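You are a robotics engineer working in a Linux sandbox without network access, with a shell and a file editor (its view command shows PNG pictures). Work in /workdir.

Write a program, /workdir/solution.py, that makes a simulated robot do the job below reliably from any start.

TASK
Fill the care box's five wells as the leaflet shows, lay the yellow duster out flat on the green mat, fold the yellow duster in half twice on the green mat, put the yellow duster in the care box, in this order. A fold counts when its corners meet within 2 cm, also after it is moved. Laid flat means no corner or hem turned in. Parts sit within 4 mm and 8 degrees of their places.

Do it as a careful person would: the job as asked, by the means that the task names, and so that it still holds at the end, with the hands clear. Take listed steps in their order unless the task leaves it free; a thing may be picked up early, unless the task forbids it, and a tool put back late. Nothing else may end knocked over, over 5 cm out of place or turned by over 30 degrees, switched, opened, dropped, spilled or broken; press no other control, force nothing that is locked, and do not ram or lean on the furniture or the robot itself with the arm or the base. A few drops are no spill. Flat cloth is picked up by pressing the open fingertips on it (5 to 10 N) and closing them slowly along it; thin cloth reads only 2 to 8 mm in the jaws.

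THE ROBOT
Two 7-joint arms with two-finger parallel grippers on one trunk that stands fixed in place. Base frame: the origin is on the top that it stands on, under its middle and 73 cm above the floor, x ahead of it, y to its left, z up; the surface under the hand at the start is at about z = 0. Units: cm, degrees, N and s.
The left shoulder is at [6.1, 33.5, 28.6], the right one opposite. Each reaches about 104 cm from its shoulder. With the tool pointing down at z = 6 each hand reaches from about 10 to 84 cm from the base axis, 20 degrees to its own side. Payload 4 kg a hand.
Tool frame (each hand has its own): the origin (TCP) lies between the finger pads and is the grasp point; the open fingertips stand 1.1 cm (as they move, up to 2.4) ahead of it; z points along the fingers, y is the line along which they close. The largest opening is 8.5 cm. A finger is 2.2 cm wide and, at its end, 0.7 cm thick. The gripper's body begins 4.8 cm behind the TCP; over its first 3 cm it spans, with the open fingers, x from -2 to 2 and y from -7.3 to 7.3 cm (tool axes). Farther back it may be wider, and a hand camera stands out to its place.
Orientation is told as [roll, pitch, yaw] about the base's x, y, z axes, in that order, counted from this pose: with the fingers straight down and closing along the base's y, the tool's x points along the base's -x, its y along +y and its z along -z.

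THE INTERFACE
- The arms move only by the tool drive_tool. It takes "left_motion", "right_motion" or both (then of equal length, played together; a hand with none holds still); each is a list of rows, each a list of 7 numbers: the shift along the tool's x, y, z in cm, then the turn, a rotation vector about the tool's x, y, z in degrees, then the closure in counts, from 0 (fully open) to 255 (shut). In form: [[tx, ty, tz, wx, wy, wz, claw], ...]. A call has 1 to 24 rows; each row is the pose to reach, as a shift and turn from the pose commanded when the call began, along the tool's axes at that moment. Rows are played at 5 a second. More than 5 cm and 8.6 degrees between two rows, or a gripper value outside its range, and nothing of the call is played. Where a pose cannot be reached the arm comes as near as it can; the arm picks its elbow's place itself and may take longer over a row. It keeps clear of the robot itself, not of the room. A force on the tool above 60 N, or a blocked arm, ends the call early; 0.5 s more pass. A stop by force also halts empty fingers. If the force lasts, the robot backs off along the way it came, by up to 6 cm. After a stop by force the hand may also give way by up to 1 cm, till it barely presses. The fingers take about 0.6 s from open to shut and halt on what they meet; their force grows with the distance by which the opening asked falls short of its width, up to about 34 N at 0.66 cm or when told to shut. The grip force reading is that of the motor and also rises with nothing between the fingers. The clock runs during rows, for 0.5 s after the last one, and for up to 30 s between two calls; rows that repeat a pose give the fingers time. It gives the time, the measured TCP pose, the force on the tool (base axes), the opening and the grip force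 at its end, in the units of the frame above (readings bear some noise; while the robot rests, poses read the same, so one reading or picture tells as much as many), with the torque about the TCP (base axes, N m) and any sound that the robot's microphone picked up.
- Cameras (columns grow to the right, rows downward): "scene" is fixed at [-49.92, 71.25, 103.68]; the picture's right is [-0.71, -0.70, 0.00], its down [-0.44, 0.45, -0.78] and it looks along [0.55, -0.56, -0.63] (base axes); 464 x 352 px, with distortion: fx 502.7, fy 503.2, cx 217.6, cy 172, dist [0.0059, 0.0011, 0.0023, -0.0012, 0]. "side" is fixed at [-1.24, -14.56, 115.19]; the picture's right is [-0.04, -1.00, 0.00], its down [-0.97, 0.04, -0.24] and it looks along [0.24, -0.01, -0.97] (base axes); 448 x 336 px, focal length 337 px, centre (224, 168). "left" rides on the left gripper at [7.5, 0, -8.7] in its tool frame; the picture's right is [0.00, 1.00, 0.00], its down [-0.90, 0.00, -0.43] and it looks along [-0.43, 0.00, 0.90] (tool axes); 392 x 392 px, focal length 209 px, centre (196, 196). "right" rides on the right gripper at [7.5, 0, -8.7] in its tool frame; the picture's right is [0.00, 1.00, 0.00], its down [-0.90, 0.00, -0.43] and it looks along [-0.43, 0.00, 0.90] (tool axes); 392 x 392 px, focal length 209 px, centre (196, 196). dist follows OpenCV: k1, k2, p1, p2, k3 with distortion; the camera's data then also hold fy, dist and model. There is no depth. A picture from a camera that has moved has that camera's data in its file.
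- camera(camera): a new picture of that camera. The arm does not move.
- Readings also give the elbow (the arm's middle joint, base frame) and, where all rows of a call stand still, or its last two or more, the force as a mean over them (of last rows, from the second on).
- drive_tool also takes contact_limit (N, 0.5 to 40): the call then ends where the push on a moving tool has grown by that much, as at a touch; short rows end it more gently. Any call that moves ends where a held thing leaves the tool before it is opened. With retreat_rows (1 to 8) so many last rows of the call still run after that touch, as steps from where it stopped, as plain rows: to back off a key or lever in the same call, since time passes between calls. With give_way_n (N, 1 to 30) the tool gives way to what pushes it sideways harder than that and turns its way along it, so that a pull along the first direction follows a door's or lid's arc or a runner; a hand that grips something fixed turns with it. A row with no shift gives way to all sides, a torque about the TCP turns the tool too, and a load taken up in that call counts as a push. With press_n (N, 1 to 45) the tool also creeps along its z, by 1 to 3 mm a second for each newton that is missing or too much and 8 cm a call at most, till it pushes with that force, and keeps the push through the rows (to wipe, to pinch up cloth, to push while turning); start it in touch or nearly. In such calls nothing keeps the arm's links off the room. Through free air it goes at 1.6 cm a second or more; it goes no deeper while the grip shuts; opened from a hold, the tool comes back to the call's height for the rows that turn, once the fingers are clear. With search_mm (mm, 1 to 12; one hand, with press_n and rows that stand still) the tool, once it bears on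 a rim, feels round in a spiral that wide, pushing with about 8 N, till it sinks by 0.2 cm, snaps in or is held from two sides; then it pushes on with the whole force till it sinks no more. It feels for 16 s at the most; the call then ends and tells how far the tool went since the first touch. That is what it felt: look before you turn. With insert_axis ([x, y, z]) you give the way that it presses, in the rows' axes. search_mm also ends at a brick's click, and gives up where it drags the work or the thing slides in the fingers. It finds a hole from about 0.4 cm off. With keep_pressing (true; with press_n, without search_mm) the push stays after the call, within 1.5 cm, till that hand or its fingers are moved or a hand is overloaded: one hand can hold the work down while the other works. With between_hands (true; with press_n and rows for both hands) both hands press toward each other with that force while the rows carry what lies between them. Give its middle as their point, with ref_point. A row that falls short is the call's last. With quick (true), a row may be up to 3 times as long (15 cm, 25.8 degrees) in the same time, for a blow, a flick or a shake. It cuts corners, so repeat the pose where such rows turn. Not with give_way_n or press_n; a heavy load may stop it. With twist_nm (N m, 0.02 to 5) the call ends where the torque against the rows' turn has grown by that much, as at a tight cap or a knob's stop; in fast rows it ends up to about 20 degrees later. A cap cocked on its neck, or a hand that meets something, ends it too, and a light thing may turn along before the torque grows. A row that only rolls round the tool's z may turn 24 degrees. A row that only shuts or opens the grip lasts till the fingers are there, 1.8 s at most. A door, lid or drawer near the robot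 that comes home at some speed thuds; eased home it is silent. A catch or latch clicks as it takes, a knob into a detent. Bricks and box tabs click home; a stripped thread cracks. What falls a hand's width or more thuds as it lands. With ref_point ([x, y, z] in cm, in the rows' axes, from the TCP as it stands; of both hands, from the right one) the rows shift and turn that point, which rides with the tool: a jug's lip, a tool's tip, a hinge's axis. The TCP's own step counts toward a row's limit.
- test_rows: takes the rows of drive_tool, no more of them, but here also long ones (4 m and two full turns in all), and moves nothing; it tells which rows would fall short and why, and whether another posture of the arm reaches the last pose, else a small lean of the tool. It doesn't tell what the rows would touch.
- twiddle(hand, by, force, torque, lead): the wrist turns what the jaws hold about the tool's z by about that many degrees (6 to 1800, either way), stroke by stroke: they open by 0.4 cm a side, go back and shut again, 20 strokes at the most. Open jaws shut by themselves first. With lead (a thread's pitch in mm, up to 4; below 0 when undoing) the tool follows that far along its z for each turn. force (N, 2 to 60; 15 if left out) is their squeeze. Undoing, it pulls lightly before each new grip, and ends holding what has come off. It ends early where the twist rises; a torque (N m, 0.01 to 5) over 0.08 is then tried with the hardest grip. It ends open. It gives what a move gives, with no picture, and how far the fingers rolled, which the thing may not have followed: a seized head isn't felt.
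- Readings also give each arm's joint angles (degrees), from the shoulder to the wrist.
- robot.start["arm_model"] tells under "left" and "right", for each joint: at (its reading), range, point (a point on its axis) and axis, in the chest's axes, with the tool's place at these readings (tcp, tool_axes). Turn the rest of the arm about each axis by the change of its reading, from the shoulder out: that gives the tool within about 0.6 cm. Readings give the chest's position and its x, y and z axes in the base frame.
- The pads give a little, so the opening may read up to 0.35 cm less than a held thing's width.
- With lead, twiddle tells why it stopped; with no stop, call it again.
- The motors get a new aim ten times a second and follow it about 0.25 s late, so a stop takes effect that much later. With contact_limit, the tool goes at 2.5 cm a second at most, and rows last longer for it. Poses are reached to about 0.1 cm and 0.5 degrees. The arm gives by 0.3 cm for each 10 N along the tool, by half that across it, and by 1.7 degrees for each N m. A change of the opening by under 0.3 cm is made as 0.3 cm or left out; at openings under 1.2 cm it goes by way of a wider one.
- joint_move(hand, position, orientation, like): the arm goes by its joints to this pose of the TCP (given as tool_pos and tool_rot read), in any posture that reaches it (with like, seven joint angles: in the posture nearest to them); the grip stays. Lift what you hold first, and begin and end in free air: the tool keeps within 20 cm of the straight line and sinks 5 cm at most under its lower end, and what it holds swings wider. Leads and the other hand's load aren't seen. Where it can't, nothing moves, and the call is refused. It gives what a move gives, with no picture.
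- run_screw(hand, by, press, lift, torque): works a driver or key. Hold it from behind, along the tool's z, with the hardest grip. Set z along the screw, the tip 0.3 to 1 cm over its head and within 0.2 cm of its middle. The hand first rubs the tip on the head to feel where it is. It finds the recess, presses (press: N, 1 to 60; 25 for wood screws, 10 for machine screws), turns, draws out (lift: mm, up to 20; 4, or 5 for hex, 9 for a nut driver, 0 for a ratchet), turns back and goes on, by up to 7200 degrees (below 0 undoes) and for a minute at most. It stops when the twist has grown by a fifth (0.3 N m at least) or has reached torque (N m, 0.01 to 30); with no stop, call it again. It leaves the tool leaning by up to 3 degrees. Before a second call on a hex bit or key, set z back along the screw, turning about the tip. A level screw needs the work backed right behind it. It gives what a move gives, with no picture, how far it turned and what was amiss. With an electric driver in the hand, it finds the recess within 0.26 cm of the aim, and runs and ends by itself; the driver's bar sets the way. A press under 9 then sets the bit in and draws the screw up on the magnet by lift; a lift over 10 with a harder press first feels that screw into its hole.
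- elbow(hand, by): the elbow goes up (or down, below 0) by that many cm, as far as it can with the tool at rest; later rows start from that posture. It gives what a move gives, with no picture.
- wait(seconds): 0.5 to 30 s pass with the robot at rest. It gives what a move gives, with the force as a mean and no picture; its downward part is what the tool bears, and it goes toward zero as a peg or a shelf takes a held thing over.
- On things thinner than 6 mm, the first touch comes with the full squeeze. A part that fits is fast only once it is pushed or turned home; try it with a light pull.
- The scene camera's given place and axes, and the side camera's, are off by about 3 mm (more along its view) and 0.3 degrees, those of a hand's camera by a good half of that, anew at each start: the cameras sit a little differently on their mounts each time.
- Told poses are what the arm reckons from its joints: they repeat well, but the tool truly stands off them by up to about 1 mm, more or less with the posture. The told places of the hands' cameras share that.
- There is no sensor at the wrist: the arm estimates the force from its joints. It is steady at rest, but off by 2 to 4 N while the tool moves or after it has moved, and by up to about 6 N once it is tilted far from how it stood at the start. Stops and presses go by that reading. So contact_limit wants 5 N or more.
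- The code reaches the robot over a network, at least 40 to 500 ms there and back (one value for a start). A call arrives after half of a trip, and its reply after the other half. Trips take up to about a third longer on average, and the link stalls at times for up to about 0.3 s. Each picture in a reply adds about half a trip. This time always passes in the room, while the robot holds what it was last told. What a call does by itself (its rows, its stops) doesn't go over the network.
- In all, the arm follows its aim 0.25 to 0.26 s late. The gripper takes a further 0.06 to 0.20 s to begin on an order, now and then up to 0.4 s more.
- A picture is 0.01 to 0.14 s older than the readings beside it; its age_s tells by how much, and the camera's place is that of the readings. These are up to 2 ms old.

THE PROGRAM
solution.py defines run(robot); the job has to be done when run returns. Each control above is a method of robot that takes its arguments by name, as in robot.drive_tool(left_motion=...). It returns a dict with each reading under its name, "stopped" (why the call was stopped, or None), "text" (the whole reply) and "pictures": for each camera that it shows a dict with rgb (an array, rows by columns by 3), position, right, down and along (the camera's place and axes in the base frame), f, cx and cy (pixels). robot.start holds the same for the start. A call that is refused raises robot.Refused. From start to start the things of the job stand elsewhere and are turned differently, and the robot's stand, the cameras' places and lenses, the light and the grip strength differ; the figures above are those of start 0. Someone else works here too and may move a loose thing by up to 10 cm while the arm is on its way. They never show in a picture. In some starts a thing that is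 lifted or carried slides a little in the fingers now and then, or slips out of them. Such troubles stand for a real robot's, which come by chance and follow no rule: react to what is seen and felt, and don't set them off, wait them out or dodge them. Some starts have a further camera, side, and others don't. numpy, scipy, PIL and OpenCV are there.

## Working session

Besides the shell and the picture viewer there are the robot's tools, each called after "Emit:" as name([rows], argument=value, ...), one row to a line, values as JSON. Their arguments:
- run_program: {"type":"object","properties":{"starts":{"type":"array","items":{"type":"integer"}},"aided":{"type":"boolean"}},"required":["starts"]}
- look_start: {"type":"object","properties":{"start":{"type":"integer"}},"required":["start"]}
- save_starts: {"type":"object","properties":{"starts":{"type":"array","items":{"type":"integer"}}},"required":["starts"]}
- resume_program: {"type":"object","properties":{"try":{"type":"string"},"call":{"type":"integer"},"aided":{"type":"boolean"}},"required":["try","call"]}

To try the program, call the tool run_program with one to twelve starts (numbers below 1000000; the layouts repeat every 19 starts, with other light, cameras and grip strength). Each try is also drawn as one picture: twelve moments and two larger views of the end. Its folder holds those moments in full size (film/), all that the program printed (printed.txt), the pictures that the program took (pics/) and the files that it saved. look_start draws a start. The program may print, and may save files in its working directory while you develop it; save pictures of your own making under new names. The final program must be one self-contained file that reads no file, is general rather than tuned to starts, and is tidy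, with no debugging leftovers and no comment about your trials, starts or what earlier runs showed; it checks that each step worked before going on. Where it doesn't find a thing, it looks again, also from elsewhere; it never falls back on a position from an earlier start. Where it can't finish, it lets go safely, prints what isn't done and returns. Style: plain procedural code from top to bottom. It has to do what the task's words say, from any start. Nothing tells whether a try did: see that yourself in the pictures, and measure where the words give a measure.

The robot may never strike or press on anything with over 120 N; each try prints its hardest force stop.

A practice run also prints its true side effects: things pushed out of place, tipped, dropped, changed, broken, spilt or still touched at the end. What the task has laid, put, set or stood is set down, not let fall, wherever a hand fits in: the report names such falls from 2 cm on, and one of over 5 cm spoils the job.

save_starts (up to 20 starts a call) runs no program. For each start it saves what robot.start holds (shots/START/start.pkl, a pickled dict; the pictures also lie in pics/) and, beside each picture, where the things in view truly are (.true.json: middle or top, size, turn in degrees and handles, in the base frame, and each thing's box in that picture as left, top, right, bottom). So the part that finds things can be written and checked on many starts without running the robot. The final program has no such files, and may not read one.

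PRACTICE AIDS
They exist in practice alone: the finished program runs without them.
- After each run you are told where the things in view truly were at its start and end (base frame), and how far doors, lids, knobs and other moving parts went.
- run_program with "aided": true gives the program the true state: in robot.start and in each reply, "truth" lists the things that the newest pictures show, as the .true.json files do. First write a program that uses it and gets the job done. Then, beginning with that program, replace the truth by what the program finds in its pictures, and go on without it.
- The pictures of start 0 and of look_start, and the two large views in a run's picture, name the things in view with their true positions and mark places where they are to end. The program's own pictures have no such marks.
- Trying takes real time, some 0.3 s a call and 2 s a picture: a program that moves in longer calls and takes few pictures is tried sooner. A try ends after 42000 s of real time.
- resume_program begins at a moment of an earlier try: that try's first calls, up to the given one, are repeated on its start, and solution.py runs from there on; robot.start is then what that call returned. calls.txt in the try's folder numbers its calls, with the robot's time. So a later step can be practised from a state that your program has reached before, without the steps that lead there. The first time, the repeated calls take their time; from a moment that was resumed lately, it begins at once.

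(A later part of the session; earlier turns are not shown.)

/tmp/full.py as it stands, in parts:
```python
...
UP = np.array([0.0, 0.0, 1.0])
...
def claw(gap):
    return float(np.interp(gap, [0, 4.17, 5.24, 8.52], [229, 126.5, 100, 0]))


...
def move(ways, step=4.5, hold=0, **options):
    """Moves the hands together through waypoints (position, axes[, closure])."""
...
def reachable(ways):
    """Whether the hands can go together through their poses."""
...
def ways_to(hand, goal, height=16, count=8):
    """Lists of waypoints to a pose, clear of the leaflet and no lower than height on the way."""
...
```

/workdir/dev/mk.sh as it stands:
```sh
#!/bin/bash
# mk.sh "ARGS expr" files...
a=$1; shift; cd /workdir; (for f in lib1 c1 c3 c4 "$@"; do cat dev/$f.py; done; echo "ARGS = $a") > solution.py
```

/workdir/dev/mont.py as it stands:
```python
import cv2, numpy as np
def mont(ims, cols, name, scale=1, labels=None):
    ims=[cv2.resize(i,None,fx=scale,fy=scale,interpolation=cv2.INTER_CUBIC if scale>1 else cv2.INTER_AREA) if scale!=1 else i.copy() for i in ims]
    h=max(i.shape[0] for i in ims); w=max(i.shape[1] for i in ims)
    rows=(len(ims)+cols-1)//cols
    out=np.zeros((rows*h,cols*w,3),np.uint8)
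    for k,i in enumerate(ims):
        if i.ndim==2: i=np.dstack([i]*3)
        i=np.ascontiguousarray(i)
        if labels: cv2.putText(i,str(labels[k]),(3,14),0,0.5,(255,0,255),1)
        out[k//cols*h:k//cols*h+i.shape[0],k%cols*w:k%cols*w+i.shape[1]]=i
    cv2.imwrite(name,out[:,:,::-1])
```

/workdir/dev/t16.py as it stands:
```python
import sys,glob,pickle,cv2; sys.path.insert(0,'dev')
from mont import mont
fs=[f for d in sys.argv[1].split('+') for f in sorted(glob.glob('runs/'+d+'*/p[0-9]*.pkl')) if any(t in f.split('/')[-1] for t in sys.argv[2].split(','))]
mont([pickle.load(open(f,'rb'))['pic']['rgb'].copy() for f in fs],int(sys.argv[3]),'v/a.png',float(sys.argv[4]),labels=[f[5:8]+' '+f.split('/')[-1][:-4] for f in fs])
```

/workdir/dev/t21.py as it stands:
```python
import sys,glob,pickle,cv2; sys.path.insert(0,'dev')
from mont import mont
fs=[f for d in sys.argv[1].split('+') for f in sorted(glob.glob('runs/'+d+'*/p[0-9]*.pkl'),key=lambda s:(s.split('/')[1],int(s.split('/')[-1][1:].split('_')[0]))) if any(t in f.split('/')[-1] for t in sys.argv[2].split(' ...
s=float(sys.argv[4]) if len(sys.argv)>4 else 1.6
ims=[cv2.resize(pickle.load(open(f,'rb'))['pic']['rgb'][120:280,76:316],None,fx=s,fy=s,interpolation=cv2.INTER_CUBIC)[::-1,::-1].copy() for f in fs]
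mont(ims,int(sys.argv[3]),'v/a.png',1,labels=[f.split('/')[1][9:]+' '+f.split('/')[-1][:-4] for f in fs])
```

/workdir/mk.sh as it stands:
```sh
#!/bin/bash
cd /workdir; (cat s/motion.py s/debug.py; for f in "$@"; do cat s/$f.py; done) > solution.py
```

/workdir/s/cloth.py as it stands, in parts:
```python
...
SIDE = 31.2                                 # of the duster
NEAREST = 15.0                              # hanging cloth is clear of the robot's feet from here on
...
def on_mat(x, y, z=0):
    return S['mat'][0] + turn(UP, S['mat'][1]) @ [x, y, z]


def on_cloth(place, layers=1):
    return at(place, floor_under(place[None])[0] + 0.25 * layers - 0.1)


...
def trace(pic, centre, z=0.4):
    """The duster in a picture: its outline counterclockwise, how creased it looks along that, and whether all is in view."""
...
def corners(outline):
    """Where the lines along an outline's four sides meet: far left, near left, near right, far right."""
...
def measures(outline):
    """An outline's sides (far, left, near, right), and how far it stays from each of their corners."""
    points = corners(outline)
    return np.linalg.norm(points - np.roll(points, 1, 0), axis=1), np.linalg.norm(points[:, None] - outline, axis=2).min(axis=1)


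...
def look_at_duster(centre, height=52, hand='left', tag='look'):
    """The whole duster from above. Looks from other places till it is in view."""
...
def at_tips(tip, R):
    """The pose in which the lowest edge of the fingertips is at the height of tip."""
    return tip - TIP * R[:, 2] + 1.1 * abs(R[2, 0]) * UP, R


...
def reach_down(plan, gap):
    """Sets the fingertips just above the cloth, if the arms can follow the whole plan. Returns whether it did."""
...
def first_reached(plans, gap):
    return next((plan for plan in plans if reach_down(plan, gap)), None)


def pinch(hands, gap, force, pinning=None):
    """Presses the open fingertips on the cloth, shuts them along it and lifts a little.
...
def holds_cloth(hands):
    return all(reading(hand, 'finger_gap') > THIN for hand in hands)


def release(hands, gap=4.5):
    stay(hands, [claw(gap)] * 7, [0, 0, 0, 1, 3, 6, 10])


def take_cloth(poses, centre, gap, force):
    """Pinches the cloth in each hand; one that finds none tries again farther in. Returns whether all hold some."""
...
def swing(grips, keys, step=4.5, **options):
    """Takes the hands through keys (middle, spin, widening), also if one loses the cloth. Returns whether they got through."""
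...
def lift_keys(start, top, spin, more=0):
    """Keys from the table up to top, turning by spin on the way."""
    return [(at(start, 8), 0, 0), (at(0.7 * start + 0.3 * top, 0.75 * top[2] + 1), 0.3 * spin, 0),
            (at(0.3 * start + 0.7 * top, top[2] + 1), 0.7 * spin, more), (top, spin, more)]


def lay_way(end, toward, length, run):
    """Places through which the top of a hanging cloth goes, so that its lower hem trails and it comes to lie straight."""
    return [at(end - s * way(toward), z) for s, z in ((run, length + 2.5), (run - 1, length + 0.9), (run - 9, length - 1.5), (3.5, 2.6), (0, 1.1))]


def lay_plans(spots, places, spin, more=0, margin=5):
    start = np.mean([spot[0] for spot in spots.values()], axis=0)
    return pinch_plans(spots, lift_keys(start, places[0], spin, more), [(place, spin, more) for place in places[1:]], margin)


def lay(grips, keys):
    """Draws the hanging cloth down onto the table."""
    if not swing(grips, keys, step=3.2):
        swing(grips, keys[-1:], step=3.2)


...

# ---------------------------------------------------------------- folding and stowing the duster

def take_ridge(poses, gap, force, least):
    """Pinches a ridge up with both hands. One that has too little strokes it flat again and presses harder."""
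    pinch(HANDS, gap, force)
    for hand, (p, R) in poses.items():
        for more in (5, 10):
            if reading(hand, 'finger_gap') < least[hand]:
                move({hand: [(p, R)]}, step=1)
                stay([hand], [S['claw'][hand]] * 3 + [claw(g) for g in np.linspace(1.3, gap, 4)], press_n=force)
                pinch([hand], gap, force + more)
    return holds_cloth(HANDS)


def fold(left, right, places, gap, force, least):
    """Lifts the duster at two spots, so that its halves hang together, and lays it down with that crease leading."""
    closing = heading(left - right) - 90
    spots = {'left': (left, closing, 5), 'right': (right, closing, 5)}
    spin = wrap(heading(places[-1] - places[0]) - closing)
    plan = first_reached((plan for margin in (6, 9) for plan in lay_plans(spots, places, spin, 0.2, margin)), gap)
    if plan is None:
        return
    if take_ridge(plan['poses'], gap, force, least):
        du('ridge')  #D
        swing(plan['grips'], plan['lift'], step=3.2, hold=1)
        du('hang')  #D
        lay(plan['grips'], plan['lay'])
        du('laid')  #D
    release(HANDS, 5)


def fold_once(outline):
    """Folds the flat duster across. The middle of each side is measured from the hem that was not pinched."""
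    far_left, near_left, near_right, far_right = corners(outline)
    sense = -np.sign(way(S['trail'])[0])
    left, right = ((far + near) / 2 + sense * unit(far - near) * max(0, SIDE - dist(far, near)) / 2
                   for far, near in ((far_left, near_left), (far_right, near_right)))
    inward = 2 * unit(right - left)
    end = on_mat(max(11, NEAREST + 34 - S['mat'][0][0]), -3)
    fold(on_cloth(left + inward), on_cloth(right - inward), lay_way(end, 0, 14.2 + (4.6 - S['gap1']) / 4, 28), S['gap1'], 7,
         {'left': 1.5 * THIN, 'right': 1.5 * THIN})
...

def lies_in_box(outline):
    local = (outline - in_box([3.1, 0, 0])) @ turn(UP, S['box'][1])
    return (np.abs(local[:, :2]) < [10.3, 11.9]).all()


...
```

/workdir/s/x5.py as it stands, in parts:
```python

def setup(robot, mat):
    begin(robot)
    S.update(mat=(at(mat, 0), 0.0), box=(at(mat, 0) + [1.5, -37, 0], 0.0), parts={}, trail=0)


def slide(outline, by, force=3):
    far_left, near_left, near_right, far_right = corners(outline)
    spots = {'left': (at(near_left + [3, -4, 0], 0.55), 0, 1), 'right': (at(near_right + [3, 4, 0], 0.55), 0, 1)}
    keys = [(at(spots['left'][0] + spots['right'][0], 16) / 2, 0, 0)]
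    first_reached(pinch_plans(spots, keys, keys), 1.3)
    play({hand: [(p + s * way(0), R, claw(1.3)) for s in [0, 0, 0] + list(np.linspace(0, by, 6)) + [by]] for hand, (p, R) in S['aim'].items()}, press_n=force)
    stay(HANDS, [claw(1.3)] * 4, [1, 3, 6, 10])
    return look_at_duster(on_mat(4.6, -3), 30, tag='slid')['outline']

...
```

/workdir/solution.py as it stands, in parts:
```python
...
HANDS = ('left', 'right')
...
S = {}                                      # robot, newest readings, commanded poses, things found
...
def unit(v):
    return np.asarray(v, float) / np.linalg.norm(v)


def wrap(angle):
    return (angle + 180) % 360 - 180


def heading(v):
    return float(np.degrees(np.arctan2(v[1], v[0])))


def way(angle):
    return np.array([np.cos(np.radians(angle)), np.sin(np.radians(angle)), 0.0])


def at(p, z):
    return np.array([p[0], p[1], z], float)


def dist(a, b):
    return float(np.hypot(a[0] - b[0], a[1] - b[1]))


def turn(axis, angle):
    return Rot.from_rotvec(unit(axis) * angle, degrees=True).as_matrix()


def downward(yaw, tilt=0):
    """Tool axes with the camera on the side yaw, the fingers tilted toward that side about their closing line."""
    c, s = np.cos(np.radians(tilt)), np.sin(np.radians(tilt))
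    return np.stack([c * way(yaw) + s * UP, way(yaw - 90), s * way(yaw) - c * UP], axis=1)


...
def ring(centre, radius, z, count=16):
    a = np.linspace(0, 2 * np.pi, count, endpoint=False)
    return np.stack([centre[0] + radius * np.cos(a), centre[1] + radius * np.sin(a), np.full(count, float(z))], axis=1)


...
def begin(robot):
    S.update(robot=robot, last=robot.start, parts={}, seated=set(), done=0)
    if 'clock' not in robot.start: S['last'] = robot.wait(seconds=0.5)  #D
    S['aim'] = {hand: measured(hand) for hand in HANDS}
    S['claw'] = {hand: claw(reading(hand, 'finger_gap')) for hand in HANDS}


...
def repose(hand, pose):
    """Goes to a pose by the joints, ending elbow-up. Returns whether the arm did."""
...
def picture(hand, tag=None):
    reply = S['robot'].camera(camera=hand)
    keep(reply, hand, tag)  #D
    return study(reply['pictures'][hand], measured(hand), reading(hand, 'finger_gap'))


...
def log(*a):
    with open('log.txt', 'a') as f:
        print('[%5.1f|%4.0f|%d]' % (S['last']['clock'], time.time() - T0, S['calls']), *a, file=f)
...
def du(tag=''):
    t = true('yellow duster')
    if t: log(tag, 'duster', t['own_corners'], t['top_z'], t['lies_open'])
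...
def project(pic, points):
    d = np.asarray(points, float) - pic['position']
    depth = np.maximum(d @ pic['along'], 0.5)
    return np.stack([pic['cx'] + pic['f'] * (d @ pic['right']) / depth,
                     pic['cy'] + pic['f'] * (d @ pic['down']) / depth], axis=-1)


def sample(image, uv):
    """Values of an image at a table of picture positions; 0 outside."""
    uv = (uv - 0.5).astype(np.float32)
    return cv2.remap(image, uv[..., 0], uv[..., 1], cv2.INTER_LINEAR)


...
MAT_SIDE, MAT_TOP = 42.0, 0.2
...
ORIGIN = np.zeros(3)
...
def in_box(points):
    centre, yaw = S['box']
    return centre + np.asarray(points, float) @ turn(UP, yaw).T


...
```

```bash
cd /workdir && cp s/cloth.py dev/cloth_032.py && python3 - <<'E'
s=open('s/cloth.py').read()
a=s.index('# ---------------------------------------------------------------- folding and stowing')
open('s/cloth.py','w').write(s[:a])
open('s/fold.py','w').write('''# ---------------------------------------------------------------- folding and stowing the duster

V = dict(gap1=3.4, lead=0.75, near_in=0.25, near_tilt=18, gap2=3.6, force2=6, shift=0.3, stow='across', bite=2.4, force3=8)  #D


def lay_crease(plan):
    """Lifts the pinched duster, so that its halves hang together, and lays it down with that crease leading."""
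    du('ridge')  #D
    swing(plan['grips'], plan['lift'], step=3.2, hold=1)
    du('hang')  #D
    lay(plan['grips'], plan['lay'])
    du('laid')  #D


def fold_once(outline):
    """Folds the flat duster across, so that the lower half stands out a little for the next pinch.

    The middle of each side is measured from the hem that was not pinched.
    """
    far_left, near_left, near_right, far_right = corners(outline)
    sense = -np.sign(way(S['trail'])[0])
    left, right = ((far + near) / 2 + unit(far - near) * (sense * max(0, SIDE - dist(far, near)) / 2 - V['lead'])
                   for far, near in ((far_left, near_left), (far_right, near_right)))
    inward, closing = 2 * unit(right - left), heading(left - right) - 90
    spots = {'left': (on_cloth(left + inward), closing, 5), 'right': (on_cloth(right - inward), closing, 5)}
    end = on_mat(max(11, NEAREST + 34 - S['mat'][0][0]), -3)
    places = lay_way(end, 0, 14.6, 28)
    plan = first_reached((plan for margin in (6, 9) for plan in lay_plans(spots, places, wrap(-closing), 0.2, margin)), V['gap1'])
    if plan and take_cloth(plan['poses'], (left + right) / 2, V['gap1'], 7):
        lay_crease(plan)
        release(HANDS, 5)
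    return look_at_duster(end - 6.4 * way(0), 38, tag='fold1')


def mat_shows(hand, place):
    """How much of the mat a hand's camera sees round a place."""
    pic = picture(hand, 'tent')
    return float(sample(pic['maps']['green'], project(pic, ring(place, 0.4, MAT_TOP)[None])).mean())


def fold_again(outline):
    """Folds the strip in half. At its open side the right hand must have the lower layer, so that the mat shows under it."""
    far_left, near_left, near_right, far_right = corners(outline)
    far, near = ((a + b) / 2 + V['shift'] * unit(a - b) for a, b in ((far_left, far_right), (near_left, near_right)))
    yaw, gap = heading(far - near), V['gap2']
    left, right = at(far - 1.6 * way(yaw), 0.5), at(near + (1.05 + V['near_in']) * way(yaw), 0.4)
    middle, places = (left + right) / 2, lay_way(on_mat(4.6, -15), -90, 14.2, 28)
    plan = dict(cost=0, poses={'left': at_tips(left, downward(yaw, -12)), 'right': at_tips(right, downward(yaw + 180, -V['near_tilt']))},
                grips={'left': (at(left - middle, 0), yaw), 'right': (at(right - middle, 0), yaw + 180)},
                lift=lift_keys(middle, places[0], -yaw, 0.2), lay=[(place, -yaw, 0.2) for place in places[1:]])
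    p, R = plan['poses']['right']
    if reach_down(plan, gap) or repose('right', (p + [-4, -20, 20], R)) and reach_down(plan, gap):
        picture('right', 'down_r')  #D
        pinch(HANDS, gap, V['force2'])
        log('MAT', mat_shows('right', near + 1.2 * way(yaw)))  #D
        picture('left', 'ridge_l')  #D
        if holds_cloth(HANDS):
            lay_crease(plan)
            picture('right', 'laid_r')  #D
        release(HANDS, 5)
    return look_at_duster(on_mat(4.6, -9, 0.7), 30, 'right', tag='fold2')


def is_folded(outline, depth, width):
    sides, cuts = measures(outline)
    return np.abs(sides - [width, depth, width, depth]).max() < 2.5 and cuts.max() < 2.5


def take_packet(outline, keys):
    far_left, near_left, near_right, far_right = corners(outline)
    yaw, nose = heading(far_right - near_right), (far_right + near_right) / 2
    if V['stow'] == 'across':
        gap = V['bite'] + 0.7
        place, R = on_cloth(nose + (V['bite'] - gap / 2) * way(yaw + 90), 3), turn(way(yaw), 7) @ downward(yaw)
        pinning, grip = {'right': way(yaw + 90)}, yaw
    else:
        gap, place, R = 3.6, on_cloth(nose + V['bite'] * way(yaw + 90), 3), downward(yaw - 90, -12)
        pinning, grip = None, yaw - 90
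    keys = [(key, S['box'][1] - yaw, 0) for key in keys]
    plan = dict(cost=0, poses={'right': at_tips(place, R)}, grips={'right': (ORIGIN, grip)}, lift=[(at(place, 6), 0, 0)], lay=keys)
    if reach_down(plan, gap):
        picture('right', 'down_s')  #D
        pinch(['right'], gap, V['force3'], pinning)
        du('taken'); picture('right', 'ridge_s')  #D
        if holds_cloth(['right']):
            swing(plan['grips'], plan['lift'] + keys, step=2.5)
            du('carried')  #D
        release(['right'], 5)


def stow(outline):
    """Takes the packet by its second crease and trails it into the box."""
    take_packet(outline, [in_box([3.1, y, z]) for y, z in ((10, 8), (0, 7), (-4, 4), (-6, 2.4))])
    return look_at_duster(in_box([3.1, 0, 1.4]), 34, 'right', tag='stow')


'''+s[s.index('def lies_in_box'):])
open('s/x7.py','w').write('''

def setup(robot, mat):
    begin(robot)
    S.update(mat=(at(mat, 0), 0.0), box=(at(mat, 0) + [1.5, -37, 0], 0.0), parts={}, trail=0)


def run(robot):
    setup(robot, [39.4, 33.5])
    o = trace(picture('left', 'start'), on_mat(0, 0))['outline']; du('start')
    exec(open_args)
    print(''.join(l.split(']', 1)[1] for l in open('log.txt') if 'LAG' not in l and 'GRIPS' not in l).replace('duster', '').replace(', ', ' '))
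''')
E
cat > mk6.sh <<'E'
#!/bin/bash
cd /workdir; ./mk.sh vision places models parts cloth fold ${2:-x7}; printf 'open_args = """%s"""\n' "$1" >> solution.py
E
./mk6.sh "o = fold_once(o)['outline']; pairs('fold1')
o = fold_again(o)['outline']; pairs('fold2')
stow(o); pairs('stow')" && python3 -c "import solution" && sed -n 1,60p dev/mock4.py; grep -n "trail" runs/025_start10/log.txt | head; grep LAY runs/025_start10/log.txt
```

```text
# folds and stow on ideal outlines
exec(open('/workdir/dev/mock3.py').read().split("if __name__=='__main__':\n    os.makedirs('/tmp/m3'")[0])
os.makedirs('/tmp/m3',exist_ok=True); os.chdir('/tmp/m3'); os.system('rm -f log.txt')
seen=set()
for n in range(19):
    r=setup(n)
    if tuple(S['mat'][0]) in seen: continue
    seen.add(tuple(S['mat'][0])); log('====',n,S['mat'][0]); S.update(trail=0,gap1=3)
    r.cloth=frame(on_mat(4.6,-3),0,15.6,31.2,.4,.25); o=fold_once(frame(on_mat(0,0),4,31,31,0,.25))['outline']
    r.cloth=frame(on_mat(4.6,-10),0,15.6,15.6,.4,.25); o=fold_again(o)['outline']
    r.cloth=frame(in_box([3.1,0,0]),0,15.6,15.6,1.4,.25); stow(o)
[ 78.6| 319|35] LAY span 23.7 to 0 var 3.6 0.5 7 False
[128.6| 734|55] LAY span 25.4 to 180 var 3.6 0.5 7 False
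```

```bash
cd /workdir && ./mk.sh vision places models parts cloth fold main && timeout 500 python3 dev/mock4.py 2>&1 | tail -5; grep -c GRIPS /tmp/m3/log.txt; grep -v "area\|LAG" /tmp/m3/log.txt | cut -c1-170 | head -24; ./mk6.sh "o = fold_once(o)['outline']; pairs('fold1')
o = fold_again(o)['outline']; pairs('fold2')
stow(o); pairs('stow')"
```

```text
ROOM 0.5922509381782088 81.9000000000005
ROOM -0.040812623189971475 70.30000000000037
ROOM 1.1635974900083204 72.40000000000039
ROOM 1.1635974900083204 77.60000000000045
ROOM 0.537863663879043 80.90000000000049
21
[ 18.5|   0|6] ==== 0 [39.5  8.5  0. ]
[ 18.5|   0|6] GRIPS [37.71 21.91  0.35] [39.59 -5.03  0.35] cost 8 spin -4 (94, 0) (94, 0)
[ 36.5|   0|11] pinched [0.2, 0.2] [0.2, 0.2] gap 3.4 F 7
[ 57.0|   1|19] GRIPS [50.3   5.8   0.73] [37.6   5.8   0.74] cost 0 spin -0 (0, -12) (-180, -18)
[ 80.9|   1|26] pinched [0.2, 0.2] [0.2, 0.2] gap 3.6 F 6
[ 80.9|   1|27] MAT 0.0
[105.1|   1|37] GRIPS [44.   -8.25  0.85] cost 0 spin 0 (0, 0)
[114.3|   1|43] pinched [0.2] [0.2] gap 3.1 F 8
[ 18.5|   1|55] ==== 1 [39.5 13.5  0. ]
[ 18.5|   1|55] GRIPS [37.71 26.91  0.35] [39.59 -0.03  0.35] cost 7 spin -4 (94, 0) (94, 0)
[ 36.5|   1|60] pinched [0.2, 0.2] [0.2, 0.2] gap 3.4 F 7
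[ 57.0|   2|68] GRIPS [50.3  10.8   0.73] [37.6  10.8   0.74] cost 0 spin -0 (0, -12) (-180, -18)
[ 80.9|   2|75] pinched [0.2, 0.2] [0.2, 0.2] gap 3.6 F 6
[ 80.9|   2|76] MAT 0.0
[104.9|   2|86] GRIPS [44.   -3.26  0.85] cost 0 spin 0 (0, 0)
[114.1|   2|92] pinched [0.2] [0.2] gap 3.1 F 8
[ 18.7|   2|104] ==== 2 [39.5 23.5  0. ]
[ 18.7|   2|104] GRIPS [37.71 36.91  0.35] [39.59  9.97  0.35] cost 5 spin -4 (94, 0) (94, 0)
[ 36.7|   2|109] pinched [0.2, 0.2] [0.2, 0.2] gap 3.4 F 7
[ 57.2|   2|117] GRIPS [50.3  20.8   0.73] [37.6  20.8   0.74] cost 0 spin -0 (0, -12) (-180, -18)
[ 81.1|   3|124] pinched [0.2, 0.2] [0.2, 0.2] gap 3.6 F 6
[ 81.1|   3|125] MAT 0.0
[104.9|   3|135] GRIPS [44.    6.74  0.85] cost 0 spin 0 (0, 0)
[114.1|   3|141] pinched [0.2] [0.2] gap 3.1 F 8
```

Emit:
resume_program(try="025_start10", call=68, aided=true)

```text
start 10: the program ran to its end; ended at 248 s after 51 calls; force stops 0; side effects: none; picture: runs/039_start10/film.png
truly, at the start (base frame, cm): oak oil bottle middle [21.7, -25.6, 5.3], turned 153.0 degrees; beeswax jar middle [1.4, 11.4, 2.4], turned 41.0 degrees; green touch-up pot middle [10.1, 10.2, 2.8], turned 60.0 degrees; blue touch-up pot middle [6.2, -9.4, 2.8], turned -155.0 degrees; cork block middle [17.7, 5.9, 3.5], turned 155.0 degrees; yellow duster middle [37.9, 67.2, 1.8], its own corners [[43.8, 71.5, 0.1], [37.8, 66.5, 0.3], [25.7, 63.7, 0.1], [36.2, 77.9, -0.3]], 31% lying open; green mat top [39.5, 33.5, 0.2], turned -90.0 degrees; care box top [44.1, -3.5, 0.8], turned -90.0 degrees; care box middle [41.0, -3.5, 1.8], turned -90.0 degrees; care leaflet middle [65.4, -9.0, 13.3], turned -90.0 degrees
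truly, at the end (base frame, cm): oak oil bottle middle [21.7, -25.6, 5.3], turned 153.0 degrees; beeswax jar middle [1.4, 11.4, 2.4], turned 41.0 degrees; green touch-up pot middle [10.1, 10.2, 2.8], turned 60.0 degrees; blue touch-up pot middle [6.2, -9.4, 2.8], turned -155.0 degrees; cork block middle [17.7, 5.9, 3.5], turned 155.0 degrees; yellow duster middle [44.3, 7.6, 1.9], its own corners [[43.8, 25.7, 0.3], [38.1, 19.4, 0.3], [37.1, -10.0, 1.3], [41.0, 8.2, 3.9]], 48% lying open; green mat top [39.5, 33.5, 0.2], turned -90.0 degrees; care box top [44.1, -3.5, 0.8], turned -90.0 degrees; care box middle [41.0, -3.5, 1.8], turned -90.0 degrees; care leaflet middle [65.4, -9.0, 13.3], turned -90.0 degrees
 start  [[52.3 50.0 0.7] [21.8 47.5 0.8] [23.9 17.3 1.1] [55.1 18.8 0.5]] 1.4 0.96
 pinched [0.48 0.48] [0.24 0.2] gap 3.4 F 7
 ridge  [[49.9 50.2 0.7] [22.8 47.0 0.3] [27.1 15.9 0.8] [53.7 19.2 0.6]] 3.7 0.86
 hang  [[25.2 45.3 3.2] [23.8 45.5 3.1] [22.9 13.9 4.8] [27.6 15.7 3.2]] 18.3 0.14
 laid  [[36.7 45.6 0.3] [36.4 45.4 0.3] [38.3 13.6 0.8] [38.7 16.1 0.3]] 2.3 0.46
 fold1  [[36.7 45.6 0.3] [36.4 45.4 0.3] [38.2 13.8 1.0] [38.7 16.1 0.3]] 2.9 0.5
 area 500 sides cuts [32.4 15.9 31.9 15.5] [0.3 0.6 1.  0.9]
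 RESULT fold1 [0.4 2.5 29.4 29.6 31.7 31.8]
 TEST right hand would fall short: row 9 10 11 12 13 14 15 16 17 18 19 (row 9: joint 7 at its end (1 is at the shoulder); short by 0.3 cm and 22.0 degrees; another posture of the arm reaches the l
 pinched [0.24 0.0] [0.24 0.0] gap 3.6 F 6
 MAT 0.0
 TEST right hand would fall short: row 9 10 (row 9: joint 7 at its end (1 is at the shoulder); short by 0.2 cm and 88.0 degrees; another posture of the arm reaches the last pose)
 TEST right hand would fall short: row 9 10 (row 9: joint 7 at its end (1 is at the shoulder); short by 1.3 cm and 89.0 degrees; another posture of the arm reaches the last pose)
 TEST right hand would fall short: row 9 10 (row 9: joint 7 at its end (1 is at the shoulder); short by 1.1 cm and 86.0 degrees; another posture of the arm reaches the last pose)
 TEST right hand would fall short: row 3 4 5 6 7 8 9 10 (row 3: joint 4 at its end (1 is at the shoulder); short by 5.4 cm and 16.0 degrees; another posture of the arm reaches the last pose)
 TEST right hand would fall short: row 3 4 5 6 7 8 9 10 (row 3: the arm would meet the other arm; short by 3.0 cm and 9.0 degrees; another posture of the arm reaches the last pose)
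 fold2  [[38.5 45.6 0.3] [37.9 44.8 0.3] [38.1 15.8 0.9] [39.2 17.4 0.3]] 3.7 0.46
 area 449 sides cuts [28.1 15.7 30.  15.5] [0.5 1.3 1.  0.6]
 RESULT fold2 [1.0 2.0 27.4 28.2 29.0 29.8]
 pinched [0.72] [0.2] gap 3.1 F 8
 taken  [[38.5 45.6 0.3] [37.9 44.8 0.3] [38.5 16.3 1.9] [39.4 17.9 0.3]] 3.9 0.45
 carried  [[43.8 25.7 0.3] [38.1 19.4 0.3] [37.0 -10.0 1.9] [41.0 8.2 3.9]] 4.9 0.47
 stow  [[43.8 25.7 0.3] [38.1 19.4 0.3] [37.1 -10.0 1.3] [41.0 8.2 3.9]] 4.9 0.48
 area 460 sides cuts [30.8 18.5 38.2 11.3] [0.6 5.9 1.6 0.4]
 RESULT stow [8.5 12.1 18.1 18.8 29.4 36.3]
```

```bash
cd /workdir; d=$(ls -d runs/* | tail -1); cat $d/printed.txt; python3 dev/t16.py ${d#runs/} _ 5 0.9
```

```text
 start  [[52.3 50.0 0.7] [21.8 47.5 0.8] [23.9 17.3 1.1] [55.1 18.8 0.5]] 1.4 0.96
 pinched [0.48 0.48] [0.24 0.2] gap 3.4 F 7
 ridge  [[49.9 50.2 0.7] [22.8 47.0 0.3] [27.1 15.9 0.8] [53.7 19.2 0.6]] 3.7 0.86
 hang  [[25.2 45.3 3.2] [23.8 45.5 3.1] [22.9 13.9 4.8] [27.6 15.7 3.2]] 18.3 0.14
 laid  [[36.7 45.6 0.3] [36.4 45.4 0.3] [38.3 13.6 0.8] [38.7 16.1 0.3]] 2.3 0.46
 fold1  [[36.7 45.6 0.3] [36.4 45.4 0.3] [38.2 13.8 1.0] [38.7 16.1 0.3]] 2.9 0.5
 area 500 sides cuts [32.4 15.9 31.9 15.5] [0.3 0.6 1.  0.9]
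 RESULT fold1 [0.4 2.5 29.4 29.6 31.7 31.8]
 TEST right hand would fall short: row 9 10 11 12 13 14 15 16 17 18 19 (row 9: joint 7 at its end (1 is at the shoulder); short by 0.3 cm and 22.0 degrees; another posture of the arm reaches the l
 pinched [0.24 0.0] [0.24 0.0] gap 3.6 F 6
 MAT 0.0
 TEST right hand would fall short: row 9 10 (row 9: joint 7 at its end (1 is at the shoulder); short by 0.2 cm and 88.0 degrees; another posture of the arm reaches the last pose)
 TEST right hand would fall short: row 9 10 (row 9: joint 7 at its end (1 is at the shoulder); short by 1.3 cm and 89.0 degrees; another posture of the arm reaches the last pose)
 TEST right hand would fall short: row 9 10 (row 9: joint 7 at its end (1 is at the shoulder); short by 1.1 cm and 86.0 degrees; another posture of the arm reaches the last pose)
 TEST right hand would fall short: row 3 4 5 6 7 8 9 10 (row 3: joint 4 at its end (1 is at the shoulder); short by 5.4 cm and 16.0 degrees; another posture of the arm reaches the last pose)
 TEST right hand would fall short: row 3 4 5 6 7 8 9 10 (row 3: the arm would meet the other arm; short by 3.0 cm and 9.0 degrees; another posture of the arm reaches the last pose)
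 fold2  [[38.5 45.6 0.3] [37.9 44.8 0.3] [38.1 15.8 0.9] [39.2 17.4 0.3]] 3.7 0.46
 area 449 sides cuts [28.1 15.7 30.  15.5] [0.5 1.3 1.  0.6]
 RESULT fold2 [1.0 2.0 27.4 28.2 29.0 29.8]
 pinched [0.72] [0.2] gap 3.1 F 8
 taken  [[38.5 45.6 0.3] [37.9 44.8 0.3] [38.5 16.3 1.9] [39.4 17.9 0.3]] 3.9 0.45
 carried  [[43.8 25.7 0.3] [38.1 19.4 0.3] [37.0 -10.0 1.9] [41.0 8.2 3.9]] 4.9 0.47
 stow  [[43.8 25.7 0.3] [38.1 19.4 0.3] [37.1 -10.0 1.3] [41.0 8.2 3.9]] 4.9 0.48
 area 460 sides cuts [30.8 18.5 38.2 11.3] [0.6 5.9 1.6 0.4]
 RESULT stow [8.5 12.1 18.1 18.8 29.4 36.3]
```

View /workdir/v/a.png

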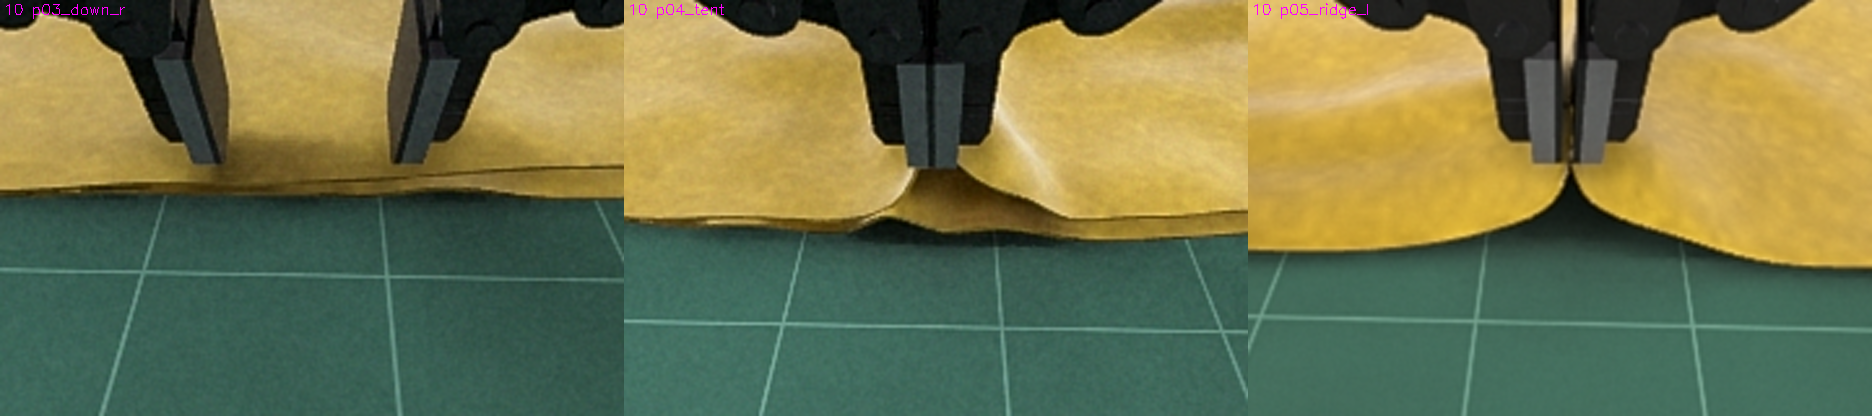

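```bash
cd /workdir; python3 dev/t21.py 039_start10 down_r,tent,ridge_l 3 2.6; grep GRIPS runs/039_start10/log.txt; cat runs/039_start10/calls.txt | sed -n 66,110p | awk '{printf "%s:%s:%s ", $1,$2,$4}'
```

```text
[155.6|1174|1] GRIPS [36.58 46.77  0.35] [38.86 19.9   0.35] cost 5 spin -5 (95, 0) (95, 0)
[187.1|1426|14] GRIPS [50.79 30.46  0.73] [38.02 30.19  0.74] cost 0 spin -1 (1, -12) (-179, -18)
[197.9|1467|17] GRIPS [50.79 30.46  0.73] [38.02 30.19  0.74] cost 0 spin -1 (1, -12) (-179, -18)
[230.8|1672|39] GRIPS [45.03 16.65  0.85] cost 0 spin 0 (2, 0)
66:151.8:test_rows 67:155.5:drive_tool 68:155.6:camera 69:155.9:camera 70:156.4:test_rows 71:160.4:drive_tool 72:161.8:drive_tool 73:170.5:drive_tool 74:172.4:drive_tool 75:175.1:drive_tool 76:178.1:drive_tool 77:180.6:drive_tool 78:180.8:test_rows 79:183.8:drive_tool 80:184.0:test_rows 81:187.1:drive_tool 82:187.3:camera 83:187.6:test_rows 84:196.8:joint_move 85:197.9:wait 86:198.1:test_rows 87:201.4:drive_tool 88:202.7:drive_tool 89:202.8:camera 90:206.4:drive_tool 91:208.3:drive_tool 92:208.5:camera 93:208.8:camera 94:212.5:drive_tool 95:212.7:test_rows 96:215.5:drive_tool 97:215.6:test_rows 98:215.8:test_rows 99:216.0:test_rows 100:216.1:test_rows 101:216.3:test_rows 102:217.7:drive_tool 103:219.0:drive_tool 104:228.6:joint_move 105:229.8:wait 106:230.8:drive_tool 107:231.0:camera 108:231.3:test_rows 109:233.4:drive_tool 110:234.6:drive_tool 
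```

View /workdir/v/a.png

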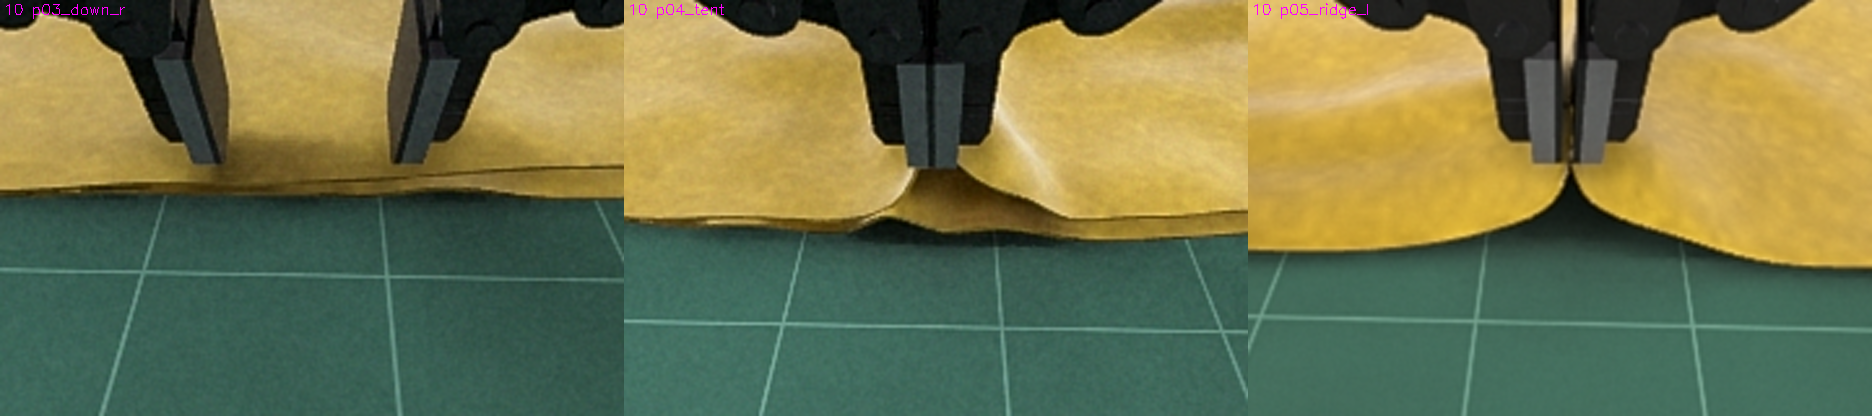

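```bash
cd /workdir && cat > s/x8.py <<'E'


def setup(robot, mat):
    begin(robot)
    S.update(mat=(at(mat, 0), 0.0), box=(at(mat, 0) + [1.5, -37, 0], 0.0), parts={}, trail=0)


def prepare(outline, gap=4.2, far_in=1.6, shift=0.3):
    far_left, near_left, near_right, far_right = corners(outline)
    far, near = ((a + b) / 2 + shift * unit(a - b) for a, b in ((far_left, far_right), (near_left, near_right)))
    yaw = heading(far - near)
    left = at(far - far_in * way(yaw), 0.5)
    pl = at_tips(left, downward(yaw, -12))
    pr = at_tips(at(near - 1 * way(yaw), 2.5), downward(yaw + 180, -18))
    ways = {'left': next(ways_to('left', (pl[0] + [0, 10, 9], pl[1])))[:-1] + [(pl[0] + 6 * UP, pl[1], claw(gap))],
            'right': next(ways_to('right', (pr[0] + [0, -10, 9], pr[1])))[:-1] + [(pr[0] + 3 * UP, pr[1], claw(7))]}
    if not reachable(ways):
        repose('right', (pr[0] + [-4, -20, 20], pr[1]))
        ways['right'] = [(pr[0] + [0, -10, 9], pr[1]), (pr[0] + 3 * UP, pr[1], claw(7))]
    move(ways, hold=2)
    move({'left': [(pl[0] + 0.3 * UP, pl[1])], 'right': [pr]}, step=2.5)
    pinch(['left'], gap, 6)
    return far, near, yaw, left


def run(robot):
    setup(robot, [39.4, 33.5])
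    o = trace(picture('left', 'start'), on_mat(4.6, -3))['outline']; du('start')
    exec(open_args)
    print(''.join(l.split(']', 1)[1] for l in open('log.txt') if 'LAG' not in l and 'GRIPS' not in l).replace('duster', '').replace(', ', ' '))
E
./mk6.sh "far, near, yaw, left = prepare(o)
picture('right', 's0'); du('s0')
for k, (dx, z) in enumerate(((0, 5), (2.5, 5), (2.5, 8), (2.5, 11)), 1):
    move({'left': [at_tips(at(left + dx * way(yaw), z), downward(yaw, -12 - z))], 'right': [at_tips(at(near + (dx - 1 + z * z / 40) * way(yaw), 2.5), downward(yaw + 180, -18))]}, step=1.5, hold=1)
    picture('right', 's%d' % k); du('s%d' % k)
    keep(robot.camera(camera='scene'), 'scene', 'c%d' % k)" x8; python3 -c "import solution"
```

```text
(no output)
```

Emit:
resume_program(try="025_start10", call=82, aided=true)

```text
start 10: the program ran to its end; ended at 221 s after 20 calls; force stops 0; side effects: care duster is still touched; picture: runs/040_start10/film.png
truly, at the start (base frame, cm): oak oil bottle middle [21.7, -25.6, 5.3], turned 153.0 degrees; beeswax jar middle [1.4, 11.4, 2.4], turned 41.0 degrees; green touch-up pot middle [10.1, 10.2, 2.8], turned 60.0 degrees; blue touch-up pot middle [6.2, -9.4, 2.8], turned -155.0 degrees; cork block middle [17.7, 5.9, 3.5], turned 155.0 degrees; yellow duster middle [37.9, 67.2, 1.8], its own corners [[43.8, 71.5, 0.1], [37.8, 66.5, 0.3], [25.7, 63.7, 0.1], [36.2, 77.9, -0.3]], 31% lying open; green mat top [39.5, 33.5, 0.2], turned -90.0 degrees; care box top [44.1, -3.5, 0.8], turned -90.0 degrees; care box middle [41.0, -3.5, 1.8], turned -90.0 degrees; care leaflet middle [65.4, -9.0, 13.3], turned -90.0 degrees
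truly, at the end (base frame, cm): oak oil bottle middle [21.7, -25.6, 5.3], turned 153.0 degrees; beeswax jar middle [1.4, 11.4, 2.4], turned 41.0 degrees; green touch-up pot middle [10.1, 10.2, 2.8], turned 60.0 degrees; blue touch-up pot middle [6.2, -9.4, 2.8], turned -155.0 degrees; cork block middle [17.7, 5.9, 3.5], turned 155.0 degrees; yellow duster middle [48.5, 30.5, 4.3], its own corners [[42.1, 38.8, 0.3], [41.9, 39.0, 0.4], [41.7, 23.1, 0.9], [42.2, 22.9, 0.3]], 24% lying open; green mat top [39.5, 33.5, 0.2], turned -90.0 degrees; care box top [44.1, -3.5, 0.8], turned -90.0 degrees; care box middle [41.0, -3.5, 1.8], turned -90.0 degrees; care leaflet middle [65.4, -9.0, 13.3], turned -90.0 degrees
 start  [[36.8 46.1 0.3] [36.3 46.5 0.3] [35.9 14.9 1.0] [36.5 14.8 0.3]] 1.8 0.51
 pinched [0.6] [0.55] gap 4.2 F 6
 s0  [[38.2 45.9 0.3] [37.9 46.1 0.3] [37.8 15.2 1.0] [38.3 15.0 0.3]] 4.1 0.48
 s1  [[38.7 44.9 0.3] [38.5 45.1 0.4] [38.5 16.3 1.0] [38.9 16.1 0.3]] 6.8 0.44
 s2  [[39.2 43.0 0.3] [39.0 43.2 0.4] [38.8 18.2 1.0] [39.2 18.0 0.3]] 6.7 0.41
 s3  [[40.6 41.4 0.3] [40.3 41.5 0.4] [40.3 20.3 1.0] [40.7 20.1 0.3]] 9.9 0.34
 s4  [[42.1 38.8 0.3] [41.9 39.0 0.4] [41.7 23.1 0.9] [42.2 22.9 0.3]] 13.0 0.24
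```

```bash
cd /workdir; d=$(ls -d runs/* | tail -1); python3 dev/t16.py ${d#runs/} _s0,_s1,_s2,_s3,_s4,_c2,_c3,_c4 4 1.1
```

```text
(no output)
```

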